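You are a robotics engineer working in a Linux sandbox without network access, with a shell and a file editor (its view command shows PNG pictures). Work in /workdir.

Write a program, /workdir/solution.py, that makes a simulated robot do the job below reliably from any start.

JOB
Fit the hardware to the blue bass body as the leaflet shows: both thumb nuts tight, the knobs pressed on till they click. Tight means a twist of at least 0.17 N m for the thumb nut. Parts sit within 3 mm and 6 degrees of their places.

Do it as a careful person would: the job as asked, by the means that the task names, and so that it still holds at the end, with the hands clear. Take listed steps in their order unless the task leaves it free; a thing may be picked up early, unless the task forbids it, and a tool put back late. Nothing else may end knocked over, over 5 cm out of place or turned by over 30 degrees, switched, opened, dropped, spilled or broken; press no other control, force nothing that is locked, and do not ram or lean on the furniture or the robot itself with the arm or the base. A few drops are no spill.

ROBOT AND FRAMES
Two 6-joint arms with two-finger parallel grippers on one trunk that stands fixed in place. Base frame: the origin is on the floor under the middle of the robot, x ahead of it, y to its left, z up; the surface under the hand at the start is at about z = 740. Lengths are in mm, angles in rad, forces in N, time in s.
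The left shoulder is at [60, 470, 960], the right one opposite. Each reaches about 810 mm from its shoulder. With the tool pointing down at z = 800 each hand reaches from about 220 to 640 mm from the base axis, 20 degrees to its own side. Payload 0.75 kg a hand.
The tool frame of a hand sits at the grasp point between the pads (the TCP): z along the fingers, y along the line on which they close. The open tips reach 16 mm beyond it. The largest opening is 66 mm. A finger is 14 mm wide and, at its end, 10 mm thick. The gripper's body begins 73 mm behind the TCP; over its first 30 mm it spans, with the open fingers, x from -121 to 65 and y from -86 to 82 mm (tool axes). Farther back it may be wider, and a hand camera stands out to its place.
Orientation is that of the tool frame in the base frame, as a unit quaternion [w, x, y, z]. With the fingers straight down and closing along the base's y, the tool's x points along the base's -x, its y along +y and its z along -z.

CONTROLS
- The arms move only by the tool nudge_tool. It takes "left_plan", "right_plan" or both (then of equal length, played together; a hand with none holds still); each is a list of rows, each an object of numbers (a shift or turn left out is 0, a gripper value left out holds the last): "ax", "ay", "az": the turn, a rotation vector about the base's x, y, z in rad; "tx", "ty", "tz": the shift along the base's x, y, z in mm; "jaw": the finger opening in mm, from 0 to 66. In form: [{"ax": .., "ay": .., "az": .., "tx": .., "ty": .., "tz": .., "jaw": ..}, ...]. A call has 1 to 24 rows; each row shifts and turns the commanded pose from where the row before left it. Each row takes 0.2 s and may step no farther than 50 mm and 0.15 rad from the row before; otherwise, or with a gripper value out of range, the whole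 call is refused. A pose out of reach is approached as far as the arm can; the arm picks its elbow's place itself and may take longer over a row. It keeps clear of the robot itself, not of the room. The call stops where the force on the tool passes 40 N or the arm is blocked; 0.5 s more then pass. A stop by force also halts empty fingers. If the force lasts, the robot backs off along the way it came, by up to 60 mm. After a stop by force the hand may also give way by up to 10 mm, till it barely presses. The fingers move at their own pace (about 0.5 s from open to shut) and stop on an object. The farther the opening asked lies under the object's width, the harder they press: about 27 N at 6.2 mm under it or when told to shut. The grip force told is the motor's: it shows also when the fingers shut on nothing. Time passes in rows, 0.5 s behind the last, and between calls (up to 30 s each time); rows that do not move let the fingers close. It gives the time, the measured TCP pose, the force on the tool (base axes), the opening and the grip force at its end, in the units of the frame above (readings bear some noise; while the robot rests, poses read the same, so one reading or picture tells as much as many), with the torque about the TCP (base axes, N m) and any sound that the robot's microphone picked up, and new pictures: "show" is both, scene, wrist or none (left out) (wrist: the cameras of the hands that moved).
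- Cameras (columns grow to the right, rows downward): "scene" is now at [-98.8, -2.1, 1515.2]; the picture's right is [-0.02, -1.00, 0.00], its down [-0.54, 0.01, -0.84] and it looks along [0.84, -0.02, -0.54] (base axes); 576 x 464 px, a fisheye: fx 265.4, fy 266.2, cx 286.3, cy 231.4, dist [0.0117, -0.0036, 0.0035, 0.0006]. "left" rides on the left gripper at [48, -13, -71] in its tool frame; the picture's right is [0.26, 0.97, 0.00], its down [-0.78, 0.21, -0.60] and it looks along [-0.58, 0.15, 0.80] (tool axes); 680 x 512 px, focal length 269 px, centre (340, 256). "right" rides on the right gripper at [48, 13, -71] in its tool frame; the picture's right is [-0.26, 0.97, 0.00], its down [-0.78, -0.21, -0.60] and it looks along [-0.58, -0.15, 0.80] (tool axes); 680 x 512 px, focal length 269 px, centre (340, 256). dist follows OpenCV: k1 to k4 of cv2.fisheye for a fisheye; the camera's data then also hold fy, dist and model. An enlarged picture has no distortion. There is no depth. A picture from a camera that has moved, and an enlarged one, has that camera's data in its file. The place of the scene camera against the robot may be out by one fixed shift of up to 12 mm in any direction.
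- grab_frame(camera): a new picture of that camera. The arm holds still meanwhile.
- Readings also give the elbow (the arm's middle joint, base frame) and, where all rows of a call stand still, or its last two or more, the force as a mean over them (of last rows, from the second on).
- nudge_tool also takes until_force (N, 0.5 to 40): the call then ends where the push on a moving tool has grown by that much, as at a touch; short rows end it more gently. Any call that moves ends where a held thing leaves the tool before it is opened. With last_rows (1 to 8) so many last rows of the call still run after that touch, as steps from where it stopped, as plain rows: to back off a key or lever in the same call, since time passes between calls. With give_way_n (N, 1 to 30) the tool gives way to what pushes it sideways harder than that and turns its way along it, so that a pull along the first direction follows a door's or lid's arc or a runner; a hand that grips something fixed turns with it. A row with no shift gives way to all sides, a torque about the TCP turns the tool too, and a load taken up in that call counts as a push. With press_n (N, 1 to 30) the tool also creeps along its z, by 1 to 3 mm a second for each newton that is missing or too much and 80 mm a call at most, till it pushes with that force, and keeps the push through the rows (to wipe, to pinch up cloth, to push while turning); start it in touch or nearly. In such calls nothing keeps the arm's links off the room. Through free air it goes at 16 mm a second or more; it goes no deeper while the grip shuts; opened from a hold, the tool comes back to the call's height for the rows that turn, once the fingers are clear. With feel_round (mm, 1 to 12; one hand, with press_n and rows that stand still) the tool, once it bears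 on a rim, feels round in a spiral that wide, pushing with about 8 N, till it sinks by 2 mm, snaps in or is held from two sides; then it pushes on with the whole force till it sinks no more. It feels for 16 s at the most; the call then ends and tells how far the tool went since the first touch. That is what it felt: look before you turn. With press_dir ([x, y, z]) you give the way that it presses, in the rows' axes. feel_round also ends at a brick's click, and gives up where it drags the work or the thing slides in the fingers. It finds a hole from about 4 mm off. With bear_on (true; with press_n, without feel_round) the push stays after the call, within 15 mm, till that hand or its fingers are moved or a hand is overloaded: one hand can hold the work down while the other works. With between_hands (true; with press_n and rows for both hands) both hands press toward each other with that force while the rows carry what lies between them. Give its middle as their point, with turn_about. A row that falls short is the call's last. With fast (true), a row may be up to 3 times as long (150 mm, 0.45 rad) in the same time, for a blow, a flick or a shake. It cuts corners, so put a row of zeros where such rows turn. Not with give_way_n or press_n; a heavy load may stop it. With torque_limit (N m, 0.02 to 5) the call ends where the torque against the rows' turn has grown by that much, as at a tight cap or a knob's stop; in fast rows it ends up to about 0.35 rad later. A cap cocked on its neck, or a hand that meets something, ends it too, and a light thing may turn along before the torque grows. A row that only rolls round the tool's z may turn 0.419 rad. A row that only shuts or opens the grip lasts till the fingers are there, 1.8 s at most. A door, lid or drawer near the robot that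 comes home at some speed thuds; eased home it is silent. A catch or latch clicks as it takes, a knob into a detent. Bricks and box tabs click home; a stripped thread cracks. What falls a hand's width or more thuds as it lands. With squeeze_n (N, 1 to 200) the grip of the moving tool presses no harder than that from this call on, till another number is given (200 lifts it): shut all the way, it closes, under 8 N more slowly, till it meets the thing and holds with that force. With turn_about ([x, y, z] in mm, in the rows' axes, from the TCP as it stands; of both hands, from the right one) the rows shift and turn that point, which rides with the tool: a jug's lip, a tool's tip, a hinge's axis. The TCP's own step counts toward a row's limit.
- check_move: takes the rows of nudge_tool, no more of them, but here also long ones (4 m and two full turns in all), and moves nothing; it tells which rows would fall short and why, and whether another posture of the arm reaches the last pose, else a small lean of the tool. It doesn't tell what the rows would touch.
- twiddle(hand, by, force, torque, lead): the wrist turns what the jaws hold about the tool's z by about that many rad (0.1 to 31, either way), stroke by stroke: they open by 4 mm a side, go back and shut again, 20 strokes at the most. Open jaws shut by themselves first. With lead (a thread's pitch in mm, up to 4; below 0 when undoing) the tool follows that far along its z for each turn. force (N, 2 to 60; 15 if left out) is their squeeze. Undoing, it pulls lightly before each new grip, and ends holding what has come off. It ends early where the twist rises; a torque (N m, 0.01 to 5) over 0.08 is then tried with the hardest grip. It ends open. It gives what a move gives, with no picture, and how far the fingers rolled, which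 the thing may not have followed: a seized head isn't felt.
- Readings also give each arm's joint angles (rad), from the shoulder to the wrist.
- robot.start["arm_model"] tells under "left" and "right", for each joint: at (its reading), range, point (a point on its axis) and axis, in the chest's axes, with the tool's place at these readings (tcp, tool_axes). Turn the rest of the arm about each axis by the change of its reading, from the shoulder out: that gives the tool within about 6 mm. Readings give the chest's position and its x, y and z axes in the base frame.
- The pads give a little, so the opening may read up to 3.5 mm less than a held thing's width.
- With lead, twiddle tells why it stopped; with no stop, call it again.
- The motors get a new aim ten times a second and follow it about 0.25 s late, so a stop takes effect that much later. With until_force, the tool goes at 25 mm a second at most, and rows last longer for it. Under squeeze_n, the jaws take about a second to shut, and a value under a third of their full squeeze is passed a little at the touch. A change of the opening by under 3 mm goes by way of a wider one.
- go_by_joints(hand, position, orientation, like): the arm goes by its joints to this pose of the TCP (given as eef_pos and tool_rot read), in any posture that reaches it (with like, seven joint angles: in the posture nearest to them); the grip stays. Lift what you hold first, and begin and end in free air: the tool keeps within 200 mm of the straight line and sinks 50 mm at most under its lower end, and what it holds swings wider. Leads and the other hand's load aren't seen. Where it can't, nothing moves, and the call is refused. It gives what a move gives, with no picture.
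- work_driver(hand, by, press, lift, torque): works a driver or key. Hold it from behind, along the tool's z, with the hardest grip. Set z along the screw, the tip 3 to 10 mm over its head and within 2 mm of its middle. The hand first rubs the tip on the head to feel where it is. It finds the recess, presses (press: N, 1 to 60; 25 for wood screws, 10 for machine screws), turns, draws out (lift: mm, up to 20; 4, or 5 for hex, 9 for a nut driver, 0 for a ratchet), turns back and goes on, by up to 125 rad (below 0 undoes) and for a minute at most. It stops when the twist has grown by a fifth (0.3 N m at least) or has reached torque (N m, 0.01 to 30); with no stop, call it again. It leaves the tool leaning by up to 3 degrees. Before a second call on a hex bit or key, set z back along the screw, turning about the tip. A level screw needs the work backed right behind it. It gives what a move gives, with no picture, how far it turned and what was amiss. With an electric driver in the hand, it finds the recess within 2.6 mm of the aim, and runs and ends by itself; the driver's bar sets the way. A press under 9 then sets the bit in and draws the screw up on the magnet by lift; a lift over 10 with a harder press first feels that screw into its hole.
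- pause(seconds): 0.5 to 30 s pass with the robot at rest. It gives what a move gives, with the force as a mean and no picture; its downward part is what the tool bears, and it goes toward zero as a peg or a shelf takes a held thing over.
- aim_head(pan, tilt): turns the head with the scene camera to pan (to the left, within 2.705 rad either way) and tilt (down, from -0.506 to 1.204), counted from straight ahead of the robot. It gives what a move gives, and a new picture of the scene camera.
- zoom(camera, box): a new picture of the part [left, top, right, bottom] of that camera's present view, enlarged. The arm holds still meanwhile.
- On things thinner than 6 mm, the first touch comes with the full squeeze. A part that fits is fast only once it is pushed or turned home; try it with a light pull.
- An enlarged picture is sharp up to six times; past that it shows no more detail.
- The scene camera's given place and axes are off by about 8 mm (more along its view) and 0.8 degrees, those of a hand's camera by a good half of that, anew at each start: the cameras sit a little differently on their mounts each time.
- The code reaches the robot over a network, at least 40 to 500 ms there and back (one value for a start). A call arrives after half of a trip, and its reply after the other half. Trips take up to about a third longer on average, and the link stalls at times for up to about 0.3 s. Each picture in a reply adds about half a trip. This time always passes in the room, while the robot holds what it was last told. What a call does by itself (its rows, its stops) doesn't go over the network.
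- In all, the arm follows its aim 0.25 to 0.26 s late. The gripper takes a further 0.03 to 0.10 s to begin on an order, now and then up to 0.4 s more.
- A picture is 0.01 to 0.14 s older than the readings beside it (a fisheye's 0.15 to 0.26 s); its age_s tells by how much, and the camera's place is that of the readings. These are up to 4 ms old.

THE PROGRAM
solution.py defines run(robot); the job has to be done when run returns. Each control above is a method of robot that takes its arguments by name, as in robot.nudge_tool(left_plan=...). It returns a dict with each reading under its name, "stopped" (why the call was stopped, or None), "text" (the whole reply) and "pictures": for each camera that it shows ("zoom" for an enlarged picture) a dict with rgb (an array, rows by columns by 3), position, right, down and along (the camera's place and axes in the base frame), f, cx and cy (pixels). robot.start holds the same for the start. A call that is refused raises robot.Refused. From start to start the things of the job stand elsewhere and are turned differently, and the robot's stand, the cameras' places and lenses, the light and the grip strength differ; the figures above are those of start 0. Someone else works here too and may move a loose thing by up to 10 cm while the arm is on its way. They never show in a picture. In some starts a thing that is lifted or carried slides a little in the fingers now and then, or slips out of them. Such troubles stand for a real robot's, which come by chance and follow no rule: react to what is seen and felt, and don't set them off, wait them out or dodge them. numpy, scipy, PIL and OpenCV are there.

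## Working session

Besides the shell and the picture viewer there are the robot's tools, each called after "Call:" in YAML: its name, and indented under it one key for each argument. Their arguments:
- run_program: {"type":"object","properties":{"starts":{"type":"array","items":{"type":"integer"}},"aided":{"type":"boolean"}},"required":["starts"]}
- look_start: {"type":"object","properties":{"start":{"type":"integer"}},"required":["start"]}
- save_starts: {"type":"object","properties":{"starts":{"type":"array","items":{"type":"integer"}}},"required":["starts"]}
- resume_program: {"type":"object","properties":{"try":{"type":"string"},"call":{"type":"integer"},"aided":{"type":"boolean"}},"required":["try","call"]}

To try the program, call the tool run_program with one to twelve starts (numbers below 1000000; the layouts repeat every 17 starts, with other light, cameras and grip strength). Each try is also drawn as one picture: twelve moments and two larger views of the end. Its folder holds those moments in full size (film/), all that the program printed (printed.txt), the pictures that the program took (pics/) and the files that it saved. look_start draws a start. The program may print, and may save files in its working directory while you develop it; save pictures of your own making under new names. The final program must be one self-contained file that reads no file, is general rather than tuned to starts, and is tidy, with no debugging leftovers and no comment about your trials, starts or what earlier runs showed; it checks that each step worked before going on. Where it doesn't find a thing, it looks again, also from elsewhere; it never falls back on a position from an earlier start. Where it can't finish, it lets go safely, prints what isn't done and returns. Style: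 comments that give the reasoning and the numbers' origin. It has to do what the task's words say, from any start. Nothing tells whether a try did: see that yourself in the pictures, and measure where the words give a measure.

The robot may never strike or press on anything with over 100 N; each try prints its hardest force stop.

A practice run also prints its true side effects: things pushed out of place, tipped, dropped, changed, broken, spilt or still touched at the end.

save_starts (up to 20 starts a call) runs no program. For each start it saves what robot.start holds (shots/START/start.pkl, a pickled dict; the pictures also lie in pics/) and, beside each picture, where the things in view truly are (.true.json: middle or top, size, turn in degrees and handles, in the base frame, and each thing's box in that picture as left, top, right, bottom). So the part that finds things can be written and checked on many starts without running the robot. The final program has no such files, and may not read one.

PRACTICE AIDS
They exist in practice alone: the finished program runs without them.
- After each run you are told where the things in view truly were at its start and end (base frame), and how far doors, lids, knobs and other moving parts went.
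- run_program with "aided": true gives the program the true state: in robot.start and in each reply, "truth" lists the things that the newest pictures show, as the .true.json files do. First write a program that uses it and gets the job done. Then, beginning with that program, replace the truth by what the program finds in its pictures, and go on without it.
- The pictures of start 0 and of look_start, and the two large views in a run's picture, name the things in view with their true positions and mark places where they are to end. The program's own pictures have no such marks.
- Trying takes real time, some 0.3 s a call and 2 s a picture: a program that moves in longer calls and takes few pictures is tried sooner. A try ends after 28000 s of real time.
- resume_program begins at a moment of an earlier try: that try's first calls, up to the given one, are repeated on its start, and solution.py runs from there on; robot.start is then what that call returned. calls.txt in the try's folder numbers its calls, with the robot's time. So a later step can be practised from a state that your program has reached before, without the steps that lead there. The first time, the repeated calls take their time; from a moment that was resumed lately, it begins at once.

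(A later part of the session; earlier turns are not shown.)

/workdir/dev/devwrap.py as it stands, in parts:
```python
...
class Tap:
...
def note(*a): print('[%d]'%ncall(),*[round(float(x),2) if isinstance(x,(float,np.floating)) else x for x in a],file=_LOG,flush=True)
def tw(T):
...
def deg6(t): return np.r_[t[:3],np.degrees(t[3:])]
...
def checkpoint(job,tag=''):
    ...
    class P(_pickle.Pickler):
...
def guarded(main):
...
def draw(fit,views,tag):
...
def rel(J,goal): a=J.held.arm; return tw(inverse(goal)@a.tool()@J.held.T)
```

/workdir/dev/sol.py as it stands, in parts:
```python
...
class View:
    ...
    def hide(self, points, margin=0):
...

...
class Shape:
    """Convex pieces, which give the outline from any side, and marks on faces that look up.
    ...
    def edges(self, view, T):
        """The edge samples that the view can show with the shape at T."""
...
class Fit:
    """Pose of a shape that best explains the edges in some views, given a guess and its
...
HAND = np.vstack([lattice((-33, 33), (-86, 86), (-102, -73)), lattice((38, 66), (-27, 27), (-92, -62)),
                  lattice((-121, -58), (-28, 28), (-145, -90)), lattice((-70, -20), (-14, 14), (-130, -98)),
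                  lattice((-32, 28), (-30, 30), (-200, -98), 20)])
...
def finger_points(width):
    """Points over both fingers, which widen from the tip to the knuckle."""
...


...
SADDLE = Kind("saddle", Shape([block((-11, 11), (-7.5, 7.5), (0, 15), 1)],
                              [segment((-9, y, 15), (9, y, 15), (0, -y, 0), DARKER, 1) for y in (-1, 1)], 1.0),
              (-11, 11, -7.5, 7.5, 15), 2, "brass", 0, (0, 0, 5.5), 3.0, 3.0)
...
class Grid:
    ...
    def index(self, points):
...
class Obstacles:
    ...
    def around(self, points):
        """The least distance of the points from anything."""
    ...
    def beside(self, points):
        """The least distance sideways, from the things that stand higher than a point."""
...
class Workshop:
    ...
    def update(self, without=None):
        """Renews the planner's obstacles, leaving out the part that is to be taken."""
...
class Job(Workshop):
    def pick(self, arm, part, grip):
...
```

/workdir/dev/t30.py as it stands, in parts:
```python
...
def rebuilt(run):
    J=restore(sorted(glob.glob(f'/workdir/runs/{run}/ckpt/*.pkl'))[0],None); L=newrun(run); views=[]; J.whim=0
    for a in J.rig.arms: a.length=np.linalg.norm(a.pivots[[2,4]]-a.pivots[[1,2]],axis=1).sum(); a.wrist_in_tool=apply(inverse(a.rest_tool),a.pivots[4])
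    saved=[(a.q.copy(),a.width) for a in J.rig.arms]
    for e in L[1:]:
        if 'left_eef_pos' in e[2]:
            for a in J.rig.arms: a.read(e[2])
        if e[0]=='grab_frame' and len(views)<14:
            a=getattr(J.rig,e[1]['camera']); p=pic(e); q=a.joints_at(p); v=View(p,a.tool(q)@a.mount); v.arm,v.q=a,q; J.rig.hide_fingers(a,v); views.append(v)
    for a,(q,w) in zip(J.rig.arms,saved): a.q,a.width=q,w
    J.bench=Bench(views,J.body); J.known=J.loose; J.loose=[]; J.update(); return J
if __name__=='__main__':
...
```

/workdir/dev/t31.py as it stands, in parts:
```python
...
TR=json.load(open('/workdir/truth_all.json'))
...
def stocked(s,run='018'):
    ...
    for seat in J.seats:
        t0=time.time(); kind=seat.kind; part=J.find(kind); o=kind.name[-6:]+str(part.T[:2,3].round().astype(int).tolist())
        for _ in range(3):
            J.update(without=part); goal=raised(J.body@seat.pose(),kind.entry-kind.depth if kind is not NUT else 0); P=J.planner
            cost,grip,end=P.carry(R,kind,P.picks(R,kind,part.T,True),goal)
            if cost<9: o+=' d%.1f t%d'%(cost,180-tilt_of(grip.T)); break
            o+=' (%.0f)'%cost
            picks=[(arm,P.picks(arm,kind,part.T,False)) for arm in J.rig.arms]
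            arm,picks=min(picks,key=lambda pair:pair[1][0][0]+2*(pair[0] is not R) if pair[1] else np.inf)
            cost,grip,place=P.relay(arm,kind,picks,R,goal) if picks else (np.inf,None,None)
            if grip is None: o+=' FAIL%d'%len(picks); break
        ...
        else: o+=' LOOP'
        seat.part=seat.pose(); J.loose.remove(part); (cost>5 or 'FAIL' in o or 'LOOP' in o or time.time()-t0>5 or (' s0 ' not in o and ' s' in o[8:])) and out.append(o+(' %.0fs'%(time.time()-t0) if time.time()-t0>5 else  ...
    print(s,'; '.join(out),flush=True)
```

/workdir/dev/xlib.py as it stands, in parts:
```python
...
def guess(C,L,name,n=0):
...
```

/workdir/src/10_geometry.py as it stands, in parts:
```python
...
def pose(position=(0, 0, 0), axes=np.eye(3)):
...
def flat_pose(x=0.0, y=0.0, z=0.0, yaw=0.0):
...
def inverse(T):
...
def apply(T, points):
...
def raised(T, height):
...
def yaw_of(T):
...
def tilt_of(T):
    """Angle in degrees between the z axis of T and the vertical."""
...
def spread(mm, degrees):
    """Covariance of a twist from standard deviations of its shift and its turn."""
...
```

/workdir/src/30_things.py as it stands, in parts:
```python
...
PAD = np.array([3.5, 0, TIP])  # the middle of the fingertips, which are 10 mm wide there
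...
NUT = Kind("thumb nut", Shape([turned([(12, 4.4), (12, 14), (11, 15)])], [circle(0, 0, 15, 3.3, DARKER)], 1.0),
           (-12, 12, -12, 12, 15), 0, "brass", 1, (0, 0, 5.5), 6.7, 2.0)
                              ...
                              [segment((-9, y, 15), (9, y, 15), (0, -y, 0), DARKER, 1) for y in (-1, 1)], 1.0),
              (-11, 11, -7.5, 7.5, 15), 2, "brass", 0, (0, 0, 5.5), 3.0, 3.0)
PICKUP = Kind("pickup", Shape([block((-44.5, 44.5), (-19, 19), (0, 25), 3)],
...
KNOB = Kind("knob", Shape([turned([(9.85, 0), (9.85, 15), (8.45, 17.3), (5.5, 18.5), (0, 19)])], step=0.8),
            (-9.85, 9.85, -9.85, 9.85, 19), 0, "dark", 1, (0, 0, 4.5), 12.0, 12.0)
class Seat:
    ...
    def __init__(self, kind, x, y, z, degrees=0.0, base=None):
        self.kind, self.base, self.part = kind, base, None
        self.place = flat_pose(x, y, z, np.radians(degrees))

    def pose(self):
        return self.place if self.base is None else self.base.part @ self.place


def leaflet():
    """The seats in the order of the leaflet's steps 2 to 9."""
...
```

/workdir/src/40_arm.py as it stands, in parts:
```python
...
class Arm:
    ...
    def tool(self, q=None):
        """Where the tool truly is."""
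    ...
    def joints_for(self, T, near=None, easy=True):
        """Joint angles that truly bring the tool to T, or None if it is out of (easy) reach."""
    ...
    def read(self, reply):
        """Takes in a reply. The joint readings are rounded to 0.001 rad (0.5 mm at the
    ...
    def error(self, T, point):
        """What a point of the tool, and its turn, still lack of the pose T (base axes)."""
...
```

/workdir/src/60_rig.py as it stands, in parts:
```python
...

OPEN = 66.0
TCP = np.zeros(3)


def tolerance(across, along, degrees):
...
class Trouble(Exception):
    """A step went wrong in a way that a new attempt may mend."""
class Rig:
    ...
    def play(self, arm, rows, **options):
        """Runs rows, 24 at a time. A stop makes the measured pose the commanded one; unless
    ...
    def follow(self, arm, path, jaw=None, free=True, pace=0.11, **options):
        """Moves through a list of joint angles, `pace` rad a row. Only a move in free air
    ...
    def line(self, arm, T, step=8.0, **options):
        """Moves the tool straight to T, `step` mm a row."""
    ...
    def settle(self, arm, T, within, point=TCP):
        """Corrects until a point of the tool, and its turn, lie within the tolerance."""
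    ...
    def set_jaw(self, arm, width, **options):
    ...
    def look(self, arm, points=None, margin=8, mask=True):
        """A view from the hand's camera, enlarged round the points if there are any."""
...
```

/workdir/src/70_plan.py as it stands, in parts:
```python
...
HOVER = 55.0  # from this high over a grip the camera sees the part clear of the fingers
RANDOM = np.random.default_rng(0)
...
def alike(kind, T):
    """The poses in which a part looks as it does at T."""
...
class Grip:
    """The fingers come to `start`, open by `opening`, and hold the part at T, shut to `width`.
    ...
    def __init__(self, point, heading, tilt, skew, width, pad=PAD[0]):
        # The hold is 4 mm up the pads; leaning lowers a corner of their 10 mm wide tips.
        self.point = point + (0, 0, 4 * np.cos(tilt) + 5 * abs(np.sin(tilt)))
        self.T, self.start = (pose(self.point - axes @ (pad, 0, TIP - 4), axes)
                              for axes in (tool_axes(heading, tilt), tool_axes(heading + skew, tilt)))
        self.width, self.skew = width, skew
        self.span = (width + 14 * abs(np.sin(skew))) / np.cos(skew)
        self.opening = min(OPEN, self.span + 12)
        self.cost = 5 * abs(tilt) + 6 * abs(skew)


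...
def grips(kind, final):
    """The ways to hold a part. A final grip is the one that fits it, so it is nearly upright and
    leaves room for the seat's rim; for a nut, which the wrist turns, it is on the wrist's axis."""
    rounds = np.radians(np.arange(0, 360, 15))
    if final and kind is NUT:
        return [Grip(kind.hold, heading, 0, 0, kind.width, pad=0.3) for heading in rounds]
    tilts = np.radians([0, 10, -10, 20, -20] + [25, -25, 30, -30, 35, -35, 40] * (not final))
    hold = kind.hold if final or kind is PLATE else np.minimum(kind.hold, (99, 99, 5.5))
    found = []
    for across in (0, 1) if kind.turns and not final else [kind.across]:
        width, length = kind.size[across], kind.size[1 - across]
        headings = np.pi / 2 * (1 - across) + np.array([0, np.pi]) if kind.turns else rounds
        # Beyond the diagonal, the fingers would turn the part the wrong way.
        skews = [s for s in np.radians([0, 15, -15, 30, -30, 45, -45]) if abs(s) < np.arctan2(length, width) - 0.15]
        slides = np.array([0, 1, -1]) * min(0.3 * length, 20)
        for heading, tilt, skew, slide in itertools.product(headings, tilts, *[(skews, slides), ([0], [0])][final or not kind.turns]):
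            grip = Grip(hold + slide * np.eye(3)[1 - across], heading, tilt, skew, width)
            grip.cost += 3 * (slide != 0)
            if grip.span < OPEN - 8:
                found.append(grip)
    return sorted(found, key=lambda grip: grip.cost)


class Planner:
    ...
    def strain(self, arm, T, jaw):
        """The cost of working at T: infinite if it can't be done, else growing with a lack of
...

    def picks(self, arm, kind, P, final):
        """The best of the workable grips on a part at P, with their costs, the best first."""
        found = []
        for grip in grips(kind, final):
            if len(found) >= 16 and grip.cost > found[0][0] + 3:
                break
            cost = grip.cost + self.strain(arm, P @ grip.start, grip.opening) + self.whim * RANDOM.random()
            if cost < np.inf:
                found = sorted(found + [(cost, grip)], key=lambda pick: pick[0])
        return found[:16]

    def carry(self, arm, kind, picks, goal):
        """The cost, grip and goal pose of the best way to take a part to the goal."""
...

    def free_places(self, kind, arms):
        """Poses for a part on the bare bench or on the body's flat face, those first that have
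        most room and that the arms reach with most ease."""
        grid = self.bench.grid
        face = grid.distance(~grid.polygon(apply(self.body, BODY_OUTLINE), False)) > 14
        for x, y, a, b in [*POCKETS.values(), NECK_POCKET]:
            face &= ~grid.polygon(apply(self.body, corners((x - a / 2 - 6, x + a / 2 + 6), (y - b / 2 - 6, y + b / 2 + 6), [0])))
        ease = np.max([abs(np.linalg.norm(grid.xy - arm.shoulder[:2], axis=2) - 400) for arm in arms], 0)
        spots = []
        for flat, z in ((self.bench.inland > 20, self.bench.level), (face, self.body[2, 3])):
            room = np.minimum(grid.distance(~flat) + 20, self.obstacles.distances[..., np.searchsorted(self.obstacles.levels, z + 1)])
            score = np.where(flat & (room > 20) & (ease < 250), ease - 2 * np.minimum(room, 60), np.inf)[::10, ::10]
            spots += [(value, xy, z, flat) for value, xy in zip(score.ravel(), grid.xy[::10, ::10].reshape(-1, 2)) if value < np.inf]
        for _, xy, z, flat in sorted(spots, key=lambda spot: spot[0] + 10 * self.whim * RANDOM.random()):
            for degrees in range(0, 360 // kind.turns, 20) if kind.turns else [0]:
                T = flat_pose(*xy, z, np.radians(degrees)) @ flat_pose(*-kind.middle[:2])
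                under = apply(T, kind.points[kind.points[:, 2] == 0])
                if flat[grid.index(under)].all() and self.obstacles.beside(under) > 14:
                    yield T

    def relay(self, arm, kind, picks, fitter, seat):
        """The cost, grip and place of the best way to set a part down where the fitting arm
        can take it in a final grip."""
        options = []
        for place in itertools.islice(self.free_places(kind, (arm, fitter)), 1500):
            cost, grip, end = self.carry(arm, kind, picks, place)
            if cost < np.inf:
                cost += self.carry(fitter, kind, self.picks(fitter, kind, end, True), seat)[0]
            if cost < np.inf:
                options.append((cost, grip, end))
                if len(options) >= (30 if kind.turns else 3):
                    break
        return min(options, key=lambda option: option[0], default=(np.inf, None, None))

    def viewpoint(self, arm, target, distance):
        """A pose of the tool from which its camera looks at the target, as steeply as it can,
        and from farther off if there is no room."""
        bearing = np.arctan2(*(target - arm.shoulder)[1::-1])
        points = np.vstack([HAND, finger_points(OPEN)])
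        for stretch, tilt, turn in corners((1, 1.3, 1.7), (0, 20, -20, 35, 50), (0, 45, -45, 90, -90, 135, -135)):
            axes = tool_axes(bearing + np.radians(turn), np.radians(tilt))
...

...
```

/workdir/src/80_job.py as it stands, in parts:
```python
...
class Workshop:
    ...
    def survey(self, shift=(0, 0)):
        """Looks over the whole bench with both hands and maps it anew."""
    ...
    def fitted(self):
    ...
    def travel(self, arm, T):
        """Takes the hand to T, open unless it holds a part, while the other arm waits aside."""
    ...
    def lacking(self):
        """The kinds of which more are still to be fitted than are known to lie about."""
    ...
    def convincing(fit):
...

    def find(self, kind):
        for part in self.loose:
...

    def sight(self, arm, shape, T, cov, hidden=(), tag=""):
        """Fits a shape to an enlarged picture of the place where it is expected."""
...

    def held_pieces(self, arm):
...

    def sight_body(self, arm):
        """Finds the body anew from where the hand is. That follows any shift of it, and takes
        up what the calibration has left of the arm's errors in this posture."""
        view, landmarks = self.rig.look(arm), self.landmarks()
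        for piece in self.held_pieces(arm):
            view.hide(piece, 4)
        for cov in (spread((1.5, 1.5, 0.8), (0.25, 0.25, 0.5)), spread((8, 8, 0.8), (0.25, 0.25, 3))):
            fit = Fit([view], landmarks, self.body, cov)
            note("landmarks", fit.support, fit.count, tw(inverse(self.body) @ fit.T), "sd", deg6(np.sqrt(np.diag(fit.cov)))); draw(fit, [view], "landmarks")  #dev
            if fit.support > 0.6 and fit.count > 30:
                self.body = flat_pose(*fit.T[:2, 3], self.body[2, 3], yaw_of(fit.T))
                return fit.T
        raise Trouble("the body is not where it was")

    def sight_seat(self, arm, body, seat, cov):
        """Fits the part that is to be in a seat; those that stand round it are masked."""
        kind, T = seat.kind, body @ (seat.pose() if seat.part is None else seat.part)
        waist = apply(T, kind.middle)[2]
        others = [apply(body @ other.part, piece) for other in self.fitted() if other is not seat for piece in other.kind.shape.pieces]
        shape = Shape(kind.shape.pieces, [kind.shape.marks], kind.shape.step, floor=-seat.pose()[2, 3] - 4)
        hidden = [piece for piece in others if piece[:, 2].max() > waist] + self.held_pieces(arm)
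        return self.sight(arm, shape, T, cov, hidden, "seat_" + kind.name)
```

```bash
cd /workdir && kill -- -$(cat /tmp/bash_jobs.1000/1f299250b68f/pid); python3 - <<'E'
p='src/70_plan.py'; s=open(p).read()
old=s[s.index("    def picks(self"):s.index("    def free_places")]
new='''    def picks(self, arm, P, rated):
        """The best of some grips on a part at P. Both lists hold cost and grip, the best first."""
        found = []
        for cost, grip in rated:
            if len(found) >= 16 and cost > found[0][0] + 3:
                break
            cost += self.strain(arm, P @ grip.start, grip.opening) + self.whim * RANDOM.random()
            if cost < np.inf:
                found = sorted(found + [(cost, grip)], key=lambda pick: pick[0])
        return found[:16]

    def placing(self, arm, kind, grip, goal):
        """The cost of bringing a part to the goal in this grip, and the turn that suits best."""
        return min(((self.strain(arm, T @ grip.T, grip.width + 2), T) for T in alike(kind, goal)), key=lambda pair: pair[0])

    def fitting_grips(self, arm, kind, goal):
        rated = [(grip.cost + self.placing(arm, kind, grip, goal)[0], grip) for grip in grips(kind, True)]
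        return sorted((pair for pair in rated if pair[0] < np.inf), key=lambda pair: pair[0])

'''
s=s.replace(old,new)
old=s[s.index("    def relay(self"):s.index("    def viewpoint")]
new='''    def relay(self, arm, kind, picks, fitter, fitting):
        """The cost, grip and place of the best way to set a part down where the fitting arm
        can take it in one of the fitting grips."""
        best, count = (np.inf, None, None), 0
        for place in itertools.islice(self.free_places(kind, (arm, fitter)), 600):
            onward = self.picks(fitter, place, fitting[:24])
            for cost, grip in picks if onward else ():
                if cost + onward[0][0] < best[0]:
                    placing, end = self.placing(arm, kind, grip, place)
                    best = min(best, (cost + placing + onward[0][0], grip, end), key=lambda option: option[0])
            count += best[0] < np.inf
            if count > (40 if kind.turns else 3):
                break
        return best

'''
s=s.replace(old,new); open(p,'w').write(s)
p='src/30_things.py'; s=open(p).read()
s=s.replace('2, "brass", 0, (0, 0, 5.5), 3.0, 3.0)','2, "brass", 0, (0, 0, 6.5), 3.0, 3.0)'); open(p,'w').write(s)
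p='dev/t31.py'; s=open(p).read()
s=s.replace("cost,grip,end=P.carry(R,kind,P.picks(R,kind,part.T,True),goal)","F=P.fitting_grips(R,kind,goal); cost,grip=(P.picks(R,part.T,F)+[(np.inf,None)])[0]; o+=' f%.1f'%F[0][0]; cost-=F[0][0]")
s=s.replace("P.picks(arm,kind,part.T,False)","P.picks(arm,part.T,[(g.cost,g) for g in grips(kind,False)])").replace("P.relay(arm,kind,picks,R,goal)","P.relay(arm,kind,picks,R,F)").replace("(cost>5 or","(cost>3 or F[0][0]>3.5 or")
open(p,'w').write(s)
E
(timeout 500 python3 dev/t31.py 34 35 36 54 38 > /tmp/a.txt 2>&1 &  timeout 500 python3 dev/t31.py 39 40 41 42 > /tmp/b.txt 2>&1; wait); cat /tmp/a.txt /tmp/b.txt
```

```text
34 b rest[610, 119] f0.0 (inf) L6.7/6.7 t35 s29 z739 f0.0 d0.0 t0; knob[645, -204] f0.0 d4.2 t19 10s; knob[458, -625] f0.0 d0.0 t0 9s; knob[384, -707] f0.5 d7.7 t19 7s
35 mb nut[323, -567] f0.0 d4.7 t0; pickup[398, 344] f0.0 (inf) L7.6/8.2 t25 s-29 z781 f0.0 d0.0 t0; b rest[511, 362] f0.0 (inf) L9.1/9.1 t30 s45 z781 f0.0 d0.0 t0 6s; knob[453, -415] f0.0 d0.0 t0 8s; knob[690, -391] f0.0 d2.3 t20 5s; knob[648, -195] f0.0 d7.2 t19 6s
36 pickup[328, 152] f0.0 (inf) L3.9/5.0 t0 s-14 z739 f0.0 d0.0 t0;  plate[639, -552] f0.0 d6.4 t19; knob[417, -505] f0.0 d0.0 t0 8s; knob[611, -445] f0.0 d0.0 t0 7s; knob[507, -394] f0.0 d0.0 t0 6s
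54 saddle[294, 141] f2.7 d5.1 t19; saddle[617, -139] f2.7 d5.6 t19; attery[462, -400] f2.7 d4.0 t0; knob[543, -601] f0.0 d3.7 t19 8s; knob[595, -452] f0.0 d0.0 t0 8s; knob[646, -314] f0.0 d2.8 t19 7s
38 mb nut[389, -572] f0.0 d3.3 t0; knob[262, -567] f0.0 d0.7 t0 8s; knob[629, -411] f0.0 d0.0 t0 8s; knob[615, -481] f0.0 d0.0 t0 10s
39 mb nut[528, -597] f0.0 (inf) R2.2/2.8 t25 s0 z739 f0.0 d0.7 t0 6s; pickup[383, 341] f0.0 (inf) L3.8/4.4 t25 s-14 z781 f0.0 d0.0 t0; knob[341, -600] f0.0 d5.1 t19 9s; knob[283, -526] f0.0 d0.0 t0 8s; knob[588, -410] f0.0 d0.0 t0 8s
40 mb nut[455, -584] f0.0 (inf) R1.7/1.7 t19 s0 z739 f0.0 d0.0 t0 6s; saddle[646, -113] f2.4 (inf) FAIL0; knob[585, -614] f0.0 d7.7 t19 9s; knob[383, -579] f0.0 d1.5 t10 6s; knob[330, -598] f0.0 d3.7 t19 6s
41 pickup[588, 178] f0.0 (inf) L3.4/3.6 t19 s14 z782 f0.0 d0.0 t0; pickup[305, 301] f0.0 (inf) L3.3/4.2 t19 s-14 z782 f0.0 d0.0 t0; b rest[564, 326] f0.0 (inf) L4.7/4.7 t35 s14 z782 f0.0 d0.0 t0; knob[555, -477] f0.0 d0.0 t0 8s; knob[561, -430] f0.5 d0.0 t0 6s; knob[334, -581] f0.5 d1.7 t19 7s
42 saddle[424, 373] f1.3 (inf) L8.9/10.2 t35 s-29 z739 f1.3 d0.0 t0; attery[615, -589] f1.3 d3.7 t19; knob[717, -519] f0.0 d2.9 t19 6s; knob[376, -463] f0.0 d0.0 t0 7s; knob[342, -608] f0.0 (inf) R3.1/3.1 t35 s0 z739 f0.0 d0.0 t0 15sbash: kill: (-4385) - No such process
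```

```bash
cd /workdir && cat > dev/t33.py <<'E'
from t31 import *
J=stocked(40); R=J.rig.right
for s in J.seats[:3]: s.part=s.pose()
part=min(J.loose,key=lambda p:np.linalg.norm(p.T[:2,3]-(646,-113))); part.T=flat_pose(645,-111,740,part.T is not None and yaw_of(part.T)); J.update(part); ob=J.planner.obstacles
print(tw(part.T),tw(J.body),[t for t in TR['6'] if t['name']=='saddle'][-1])
out=[]
for g in grips(SADDLE,False):
    T=part.T@g.start; q=R.joints_for(T,easy=False)
    if q is not None:
        pts=apply(T,HAND); d=[ob.around(p[None]) for p in pts]; k=int(np.argmin(d))
        out.append((-d[k],'tilt %d head %d skew %d cost %.1f hand %.1f at %s z %.0f fingers %.1f easy %s'%(180-tilt_of(T),np.degrees(np.arctan2(T[1,2],T[0,2])),np.degrees(g.skew),g.cost,d[k],HAND[k],pts[k,2],ob.beside(apply(T,finger_points(g.opening))),R.joints_for(T) is not None),q))
for o in sorted(out,key=lambda o:o[0])[:22]: print(*o[1:])
print(len(out))
E
python3 dev/t33.py
```

```text
[ 645. -111.  740.    0.   -0.  180.] [ 440.86 -220.08  781.88   -0.     -0.     -0.52] {'name': 'saddle', 'centre': [391.0, 206.0, 747.0], 'size': [22.0, 15.0, 15.0], 'yaw': 171.0, 'tilt': 0, 'foot_top_z': [740.0, 755.0], 'box': [390, 185, 409, 206]}
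tilt 25 head 14 skew 14 cost 6.8 hand 9.2 at [-121.  -28.  -90.] z 791 fingers 32.0 easy False [ 0.62  1.2   0.61 -0.19  0.92 -2.74]
tilt 25 head 44 skew 45 cost 9.9 hand 9.2 at [-121.  -28.  -90.] z 791 fingers 22.4 easy False [0.54 1.19 0.63 0.13 0.9  2.79]
tilt 30 head 14 skew 14 cost 4.2 hand 2.4 at [ 66. -27. -62.] z 784 fingers 36.8 easy False [ 0.62  1.18  0.66 -0.24  0.81  0.44]
tilt 30 head 29 skew 29 cost 5.8 hand 2.4 at [ 66. -27. -62.] z 784 fingers 31.2 easy True [ 0.57  1.15  0.73 -0.04  0.74  0.02]
tilt 30 head 14 skew 14 cost 7.2 hand 2.4 at [ 66. -27. -62.] z 784 fingers 38.0 easy True [ 0.63  1.15  0.74 -0.26  0.78  0.46]
tilt 30 head 29 skew 29 cost 8.8 hand 2.4 at [ 66. -27. -62.] z 784 fingers 34.0 easy True [ 0.58  1.12  0.79 -0.04  0.71  0.03]
tilt 30 head 29 skew 29 cost 8.8 hand 2.4 at [ 66.  -16.2 -62. ] z 784 fingers 23.2 easy False [ 0.57  1.19  0.65 -0.03  0.78  0.01]
tilt 30 head 44 skew 45 cost 10.3 hand 2.4 at [ 66.  -16.2 -62. ] z 784 fingers 27.2 easy True [ 0.53  1.14  0.76  0.18  0.75 -0.4 ]
tilt 30 head 44 skew 45 cost 7.3 hand 2.0 at [ 66. -27. -62.] z 784 fingers 21.6 easy False [ 0.53  1.17  0.69  0.18  0.79 -0.4 ]
tilt 35 head 0 skew 0 cost 3.1 hand 0.0 at [-121.  -28. -112.] z 782 fingers 30.4 easy False [ 0.68  1.18  0.72 -0.53  0.81 -2.22]
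tilt 35 head 0 skew 0 cost 3.1 hand 0.0 at [ 56.67 -27.   -62.  ] z 782 fingers 35.2 easy False [ 0.68  1.2   0.66 -0.5   0.84  0.89]
tilt 40 head 0 skew 0 cost 3.5 hand 0.0 at [ 47.33 -27.   -62.  ] z 780 fingers 33.6 easy True [ 0.69  1.15  0.79 -0.66  0.72  1.05]
tilt 30 head 14 skew 14 cost 4.2 hand 0.0 at [-121.  -28.  -90.] z 778 fingers 37.2 easy True [ 0.62  1.15  0.74 -0.26  0.77 -2.68]
tilt 35 head 14 skew 14 cost 4.6 hand 0.0 at [-121.  -28. -112.] z 782 fingers 23.6 easy True [ 0.63  1.1   0.89 -0.37  0.6  -2.57]
tilt 35 head 14 skew 14 cost 4.6 hand 0.0 at [ 56.67 -27.   -62.  ] z 782 fingers 37.2 easy True [ 0.63  1.11  0.84 -0.35  0.64  0.54]
tilt 40 head 14 skew 14 cost 5.1 hand 0.0 at [ 47.33 -27.   -62.  ] z 780 fingers 37.2 easy True [ 0.64  1.07  0.96 -0.51  0.49  0.7 ]
tilt 30 head 0 skew 0 cost 5.6 hand 0.0 at [-121.  -28.  -90.] z 778 fingers 24.8 easy False [ 0.67  1.21  0.63 -0.41  0.91 -2.33]
tilt 35 head 0 skew 0 cost 6.1 hand 0.0 at [-121.  -28. -112.] z 782 fingers 23.2 easy True [ 0.69  1.15  0.78 -0.54  0.78 -2.19]
tilt 35 head 0 skew 0 cost 6.1 hand 0.0 at [ 56.67 -27.   -62.  ] z 782 fingers 30.4 easy False [ 0.68  1.17  0.73 -0.52  0.81  0.92]
tilt 35 head 29 skew 29 cost 6.2 hand 0.0 at [ 56.67 -27.   -62.  ] z 782 fingers 31.2 easy True [ 0.58  1.09  0.89 -0.05  0.55  0.04]
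tilt 40 head 0 skew 0 cost 6.5 hand 0.0 at [ 47.33 -27.   -62.  ] z 780 fingers 28.4 easy True [ 0.7   1.13  0.85 -0.69  0.7   1.08]
tilt 40 head 0 skew 0 cost 6.5 hand 0.0 at [ 56.67 -27.   -62.  ] z 774 fingers 37.2 easy False [ 0.68  1.18  0.73 -0.64  0.74  1.01]
47
```

```bash
cd /workdir && python3 - <<'E'
p='src/70_plan.py'; s=open(p).read()
s=s.replace("[25, -25, 30, -30, 35, -35, 40] * (not final)","[24, -24, 27, -27, 30, -30, 33, -35, 36, 40] * (not final)")
s=s.replace('''        slides = np.array([0, 1, -1]) * min(0.3 * length, 20)
        for heading, tilt, skew, slide in itertools.product(headings, tilts, *[(skews, slides), ([0], [0])][final or not kind.turns]):
            grip = Grip(hold + slide * np.eye(3)[1 - across], heading, tilt, skew, width)
            grip.cost += 3 * (slide != 0)
            if grip.span < OPEN - 8:
                found.append(grip)
''','''        shifts = [k * min(0.3 * length, 20) * np.eye(3)[1 - across] for k in (0, 1, -1)]
        if final or not kind.turns:
            skews, shifts = [0], shifts[:1]
        if not final:
            shifts += [shift + (0, 0, 2.5) for shift in shifts]
        for heading, tilt, skew, shift in itertools.product(headings, tilts, skews, shifts):
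            grip = Grip(hold + shift, heading, tilt, skew, width)
            grip.cost += 2.5 * np.count_nonzero(shift)
            if grip.span < OPEN - 8:
                found.append(grip)
''')
s=s.replace("self.width, self.skew = width, skew","self.width, self.tilt, self.skew = width, tilt, skew")
s=s.replace('''        rated = [(grip.cost + self.placing(arm, kind, grip, goal)[0], grip) for grip in grips(kind, True)]
        return''','''        """The final grips that can bring a part to its goal, with their costs, the best first."""
        known, rated = {}, []
        for grip in grips(kind, True):
            key = grip if kind.turns else grip.tilt
            if key not in known:
                known[key] = self.placing(arm, kind, grip, goal)[0]
            rated.append((grip.cost + known[key], grip))
        return''')
s=s.replace("""turn the part square to them. `point` is where the lowest corner of their tips is level with.\"\"\"""","""turn the part square to them. The lowest corner of their tips is level with `point`.\"\"\"""")
open(p,'w').write(s)

p='src/80_job.py'; s=open(p).read()
old=s[s.index("    def find(self, kind)"):s.index("    def sight(self")]
s=s.replace(old,'')
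old=s[s.index("    def sight_body"):]
new='''    def sight_body(self, arm):
        """Finds the body anew from where the hand is. That follows any shift of it, and takes
        up what the calibration has left of the arm's errors in this posture."""
        view, landmarks = self.rig.look(arm), self.landmarks()
        for piece in self.held_pieces(arm):
            view.hide(piece, 4)
        if len(landmarks.edges(view, self.body)) < 40:
            return self.body
        for cov in (spread((1.5, 1.5, 0.8), (0.25, 0.25, 0.5)), spread((8, 8, 0.8), (0.25, 0.25, 3))):
            fit = Fit([view], landmarks, self.body, cov)
            note("landmarks", fit.support, fit.count, tw(inverse(self.body) @ fit.T), "sd", deg6(np.sqrt(np.diag(fit.cov)))); draw(fit, [view], "landmarks")  #dev
            if fit.support > 0.6:
                self.body = flat_pose(*fit.T[:2, 3], self.body[2, 3], yaw_of(fit.T))
                return fit.T
        raise Trouble("the body is not where it was")

    def seat_view(self, arm, body, seat):
        """An enlarged view of a seat, in the body's frame, with the parts round it masked."""
        T = body @ seat.pose()
        view = self.rig.look(arm, apply(T, seat.kind.points), 10)
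        others = [apply(body @ other.part, piece) for other in self.fitted() if other is not seat for piece in other.kind.shape.pieces]
        for piece in [piece for piece in others if piece[:, 2].max() > apply(T, seat.kind.middle)[2]] + self.held_pieces(arm):
            view.hide(piece, 2)
        view.camera = inverse(body) @ view.camera
        return view

    @staticmethod
    def fit_seated(views, seat, guess, mm, degrees):
        kind = seat.kind
        shape = Shape(kind.shape.pieces, [kind.shape.marks], kind.shape.step, floor=-guess[2, 3] - 4)
        fit = Fit(views, shape, guess, spread(mm, (degrees, degrees, degrees if kind.turns else 0.01)))
        note("seated", kind.name, fit.support, fit.count, tw(inverse(guess) @ fit.T), "sd", deg6(np.sqrt(np.diag(fit.cov)))); draw(fit, views, "seat_" + kind.name)  #dev
        return fit
'''
s=s.replace(old,new); open(p,'w').write(s)
E
cat > src/85_fit.py <<'E'


# ---------------------------------------------------------------------------
# Fetching the parts
# ---------------------------------------------------------------------------

class Handling(Workshop):
    def pick(self, arm, part, grip):
        kind, rig = part.kind, self.rig
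        self.update()
        self.travel(arm, raised(part.T @ grip.start, HOVER))
        cov = spread((4, 4, 1.5), (0.5, 0.5, 3 if kind.turns else 0.01))
        fit = self.sight(arm, kind.shape, part.T, cov, tag="hover_" + kind.name)
        if not self.convincing(fit):
            raise Trouble(f"the {kind.name} is no longer where it was")
        part.T = fit.T
        T = fit.T @ grip.start
        rig.line(arm, raised(T, kind.size[2]), 15, jaw=grip.opening)
        rig.settle(arm, raised(T, kind.size[2]), tolerance(2, 5, 2))
        rig.line(arm, T, 5)
        if not rig.settle(arm, T, tolerance(1, 1, 1.2), PAD):
            raise Trouble(f"the fingers don't get down round the {kind.name}")
        note("grip at", deg6(arm.error(T, PAD)))  #dev
        rig.set_jaw(arm, 0, squeeze_n=FULL)
        note("width", arm.width, arm.grip)  #dev
        if not grip.width - 3.5 < arm.width < grip.span + 2.5:
            raise Trouble(f"the fingers missed the {kind.name}")
        # Shutting centres the part between the fingers, but doesn't move it along them.
        part.arm, part.grip, part.T = arm, grip, inverse(arm.tool()) @ T @ inverse(grip.T)
        part.T[1, 3] -= apply(part.T, grip.point)[1]
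        self.loose.remove(part)
        self.held = part
        self.update()
        rig.line(arm, raised(T, 35), 10)

    def check_hold(self):
        """Sees how the part lies in the fingers now; it may have slid."""
        part, arm = self.held, self.held.arm
        if arm.width < part.grip.width - 6:
            raise Trouble(f"the {part.kind.name} has left the fingers")
        view = self.rig.look(arm, apply(arm.tool() @ part.T, part.kind.points), 12)
        view.camera = arm.mount
        fits = []
        for mm, degrees in ((1.2, 2.5), (4, 9)):
            fits.append(Fit([view], part.kind.shape, part.T, spread(mm, (degrees, degrees, degrees if part.kind.turns else 0.01))))
            note("held", part.kind.name, fits[-1].support, fits[-1].count, tw(inverse(part.T) @ fits[-1].T), arm.width); draw(fits[-1], [view], "held")  #dev
        fit = fits[fits[1].support > fits[0].support + 0.08]
        if not self.convincing(fit):
            raise Trouble(f"the {part.kind.name} is not in the fingers as it should be")
        part.T = fit.T

    def let_go(self):
        arm = self.held.arm
        self.rig.set_jaw(arm, min(OPEN, arm.width + 6))
        self.held = None
        self.rig.line(arm, raised(arm.tool(), 25), 6)

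    def set_down(self, place):
        part, arm = self.held, self.held.arm
        self.travel(arm, raised(place @ inverse(part.T), 40))
        self.check_hold()
        T = place @ inverse(part.T)
        self.rig.line(arm, raised(T, 5))
        self.rig.settle(arm, raised(T, 4), tolerance(2, 1.5, 1.5), part.T[:3, 3])
        self.rig.line(arm, raised(T, -1.5), 2, free=False)
        note("set down", deg6(arm.error(T, part.T[:3, 3])))  #dev
        now = arm.tool() @ part.T
        part.T = flat_pose(*now[:2, 3], place[2, 3], yaw_of(now))
        self.loose.append(part)
        self.let_go()
        self.update()

    def fetch(self, seat):
        """Gets a part for a seat into the right hand."""
        parts = [part for part in self.loose if part.kind is seat.kind]
        for part in sorted(parts, key=lambda part: np.linalg.norm(part.T[:3, 3] - self.body[:3, 3])):
            if self.bring(part, self.body @ seat.release()):
                return
        raise Trouble(f"there is no {seat.kind.name} that can be gripped")

    def bring(self, part, goal):
        """A part that the right hand can't take in a grip that suits its seat is first set
        down where it can."""
        kind, right = part.kind, self.rig.right
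        for _ in range(3):
            self.update(without=part)
            fitting = self.planner.fitting_grips(right, kind, goal)
            if not fitting:
                break
            direct = self.planner.picks(right, part.T, fitting)
            note("direct", kind.name, tw(part.T), fitting[0][0], direct[0][0] if direct else None)  #dev
            if direct and direct[0][0] < fitting[0][0] + 6 + self.whim:
                self.pick(right, part, direct[0][1])
                return True
            any_grips = [(grip.cost, grip) for grip in grips(kind, False)]
            picks = [(arm, self.planner.picks(arm, part.T, any_grips)) for arm in self.rig.arms]
            arm, picks = min(picks, key=lambda pair: pair[1][0][0] if pair[1] else np.inf)
            cost, grip, place = self.planner.relay(arm, kind, picks, right, fitting) if picks else (np.inf, None, None)
            if cost == np.inf:
                break
            note("relay", arm.side, cost, picks[0][0], tw(place), "tilt", np.degrees(grip.tilt), "skew", np.degrees(grip.skew))  #dev
            self.pick(arm, part, grip)
            self.set_down(place)
        return False


# ---------------------------------------------------------------------------
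# Fitting the parts
# ---------------------------------------------------------------------------

class Fitting(Handling):
    def offer(self, seat):
        """Holds the part over its seat, and looks at both from there; gives the part's goal."""
        arm, kind = self.rig.right, seat.kind
        cost, end = self.planner.placing(arm, kind, self.held.grip, self.body @ seat.release())
        seat.turn = inverse(self.body @ seat.release()) @ end
        if kind is NUT:
            seat.turn = seat.turn @ flat_pose(yaw=arm.joints_for(end @ self.held.grip.T)[5] + 2.0)
        self.travel(arm, raised(self.body @ seat.pose() @ inverse(self.held.T), kind.entry + 32))
        body = self.sight_body(arm)
        if seat.base is not None:
            fit = self.fit_seated([self.seat_view(arm, body, seat.base)], seat.base, seat.base.part, (0.6, 0.6, 0.3), 0.4)
            if self.convincing(fit):
                body = body @ fit.T @ inverse(seat.base.part)
        self.check_hold()
        return body @ seat.pose()

    def lower(self, goal, height):
        """Lowers the held part toward this height over its goal; gives the height it gets to."""
        arm = self.rig.right
        self.rig.line(arm, raised(goal, height) @ inverse(self.held.T), 2, free=False)
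        note("lowered", height, rel(self, goal))  #dev
        return self.height(goal)

    def height(self, goal):
        return (self.rig.right.tool() @ self.held.T)[2, 3] - goal[2, 3]

    def line_up(self, goal):
        rig, arm, kind = self.rig, self.rig.right, self.held.kind
        T = goal @ inverse(self.held.T)
        rig.line(arm, raised(T, kind.entry + 6))
        rig.settle(arm, raised(T, kind.entry + 2.5), tolerance(0.5, 1.0, 0.5), self.held.T[:3, 3])
        note("settled", rel(self, goal))  #dev

    def insert(self, goal):
        """Lowers the held part into its seat. If it comes to bear on the rim, it is made to
        feel its way in. Tells whether it went in."""
        kind = self.held.kind
        bottom = kind.entry - kind.depth
        self.line_up(goal)
        if self.lower(goal, kind.entry - 4) < kind.entry - 2 and self.lower(goal, bottom - 2) < bottom + 1.2:
            return True
        self.rig.play(self.rig.right, [{}, {}], press_n=8, feel_round=4, press_dir=[0, 0, -1])
        note("felt", rel(self, goal))  #dev
        return self.height(goal) < bottom + max(1.8, 0.4 * kind.depth)

    def examine(self, seat):
        """Looks at a seat from two sides; gives the pose of the part there, or None."""
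        arm, views = self.rig.right, []
        for _ in range(2):
            q = arm.q.copy()
            q[5] -= np.copysign(2.2, q[5]) * len(views)
            self.rig.follow(arm, [arm.joints_for(raised(arm.tool(q), 25 * (not views)), q, easy=False)], OPEN)
            views.append(self.seat_view(arm, self.sight_body(arm), seat))
        fits = [self.fit_seated(views, seat, seat.pose(), *spreads) for spreads in ((1, 1.5), (4, 6))]
        fit = fits[fits[1].support > fits[0].support + 0.08]
        return fit.T if self.convincing(fit) else None
E
python3 - <<'E'
p='/workdir/src/30_things.py'; s=open(p).read()
s=s.replace('''        self.place = flat_pose(x, y, z, np.radians(degrees))

    def pose(self):
        return self.place if self.base is None else self.base.part @ self.place
''','''        self.place, self.turn = flat_pose(x, y, z, np.radians(degrees)), np.eye(4)

    def pose(self):
        return (np.eye(4) if self.base is None else self.base.part) @ self.place @ self.turn

    def release(self):
        """Where the hand lets go of the part."""
        return raised(self.pose(), self.kind.entry - self.kind.depth)
''')
open(p,'w').write(s)
p='/workdir/src/85_fit.py'; s=open(p).read()
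s=s.replace('''        seat.turn = inverse(self.body @ seat.release()) @ end
''','''        seat.turn = seat.turn @ inverse(self.body @ seat.release()) @ end
''')
open(p,'w').write(s)
p='/workdir/src/60_rig.py'; s=open(p).read()
s=s.replace("OPEN = 66.0\n","OPEN = 66.0\nFULL = 200  # the value of squeeze_n that lifts the limit\n")
open(p,'w').write(s)
E
cat > dev/x10.py <<'E'
def place(J,seat):
    R=J.rig.right
    if J.held is None: J.fetch(seat)
    for k in range(3):
        goal=J.offer(seat)
        if k==0: checkpoint(J,'offered '+seat.kind.name)
        if seat.kind is KNOB:
            J.line_up(goal)
            for h in (8,4,0,-4,-8,-12,-16):
                r=J.rig.line(R,raised(goal,h)@inverse(J.held.T),2,free=False); note('knob',h,rel(J,goal),r['right_ft_force'],J.rig.clicks)
                if 'click' in r['text']: break
            J.lower(goal,J.height(goal)); break
        if J.insert(goal): break
        J.rig.line(R,raised(R.tool(),20))
    else: raise Trouble('no insertion')
    J.let_go(); T=J.examine(seat); note('RESULT',seat.kind.name,None if T is None else tw(inverse(seat.pose())@T))
    seat.part=seat.pose() if T is None else T; J.update()
def main(robot):
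    J=Fitting(robot); J.survey(); note('lacking',[k.name for k in J.lacking()]); checkpoint(J,'surveyed')
    for seat in J.seats:
        if seat.kind is NUT: continue
        for attempt in range(2):
            try: place(J,seat); checkpoint(J,'done '+seat.kind.name); break
            except Trouble as t:
                note('TROUBLE',t); arm=J.held.arm if J.held else None
                if arm and arm.width>J.held.grip.width-4 and arm is J.rig.right: J.rig.line(arm,raised(arm.tool(),20)); continue
                J.held=None
                for a in J.rig.arms: J.rig.set_jaw(a,min(66,a.width+10)); J.rig.line(a,raised(a.tool(),40))
                J.whim=1; J.survey(); J.whim=0
run=guarded(main)
E
sed -i 's/J=restore(sorted(glob.glob(f/globals().setdefault("Job",m.Fitting); m.Job=m.Fitting; J=restore(sorted(glob.glob(f/' dev/t30.py
python3 - <<'E'
p='/workdir/dev/t31.py'; s=open(p).read()
s=s.replace("part=J.find(kind)","part=[p for p in J.loose if p.kind is kind][0]").replace("    J.update(); return J","    J.seats=leaflet(); J.update(); return J"); open(p,'w').write(s)
E
timeout 200 python3 dev/t31.py 40; python3 build.py dev dev/x10.py
```

```text
40 saddle[646, -113] f2.4 (inf) R14.8/17.2 t30 s29 z739 f2.4 d0.0 t0; knob[585, -614] f0.0 d7.7 t19; knob[330, -598] f0.0 d3.7 t19
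1746 lines
```

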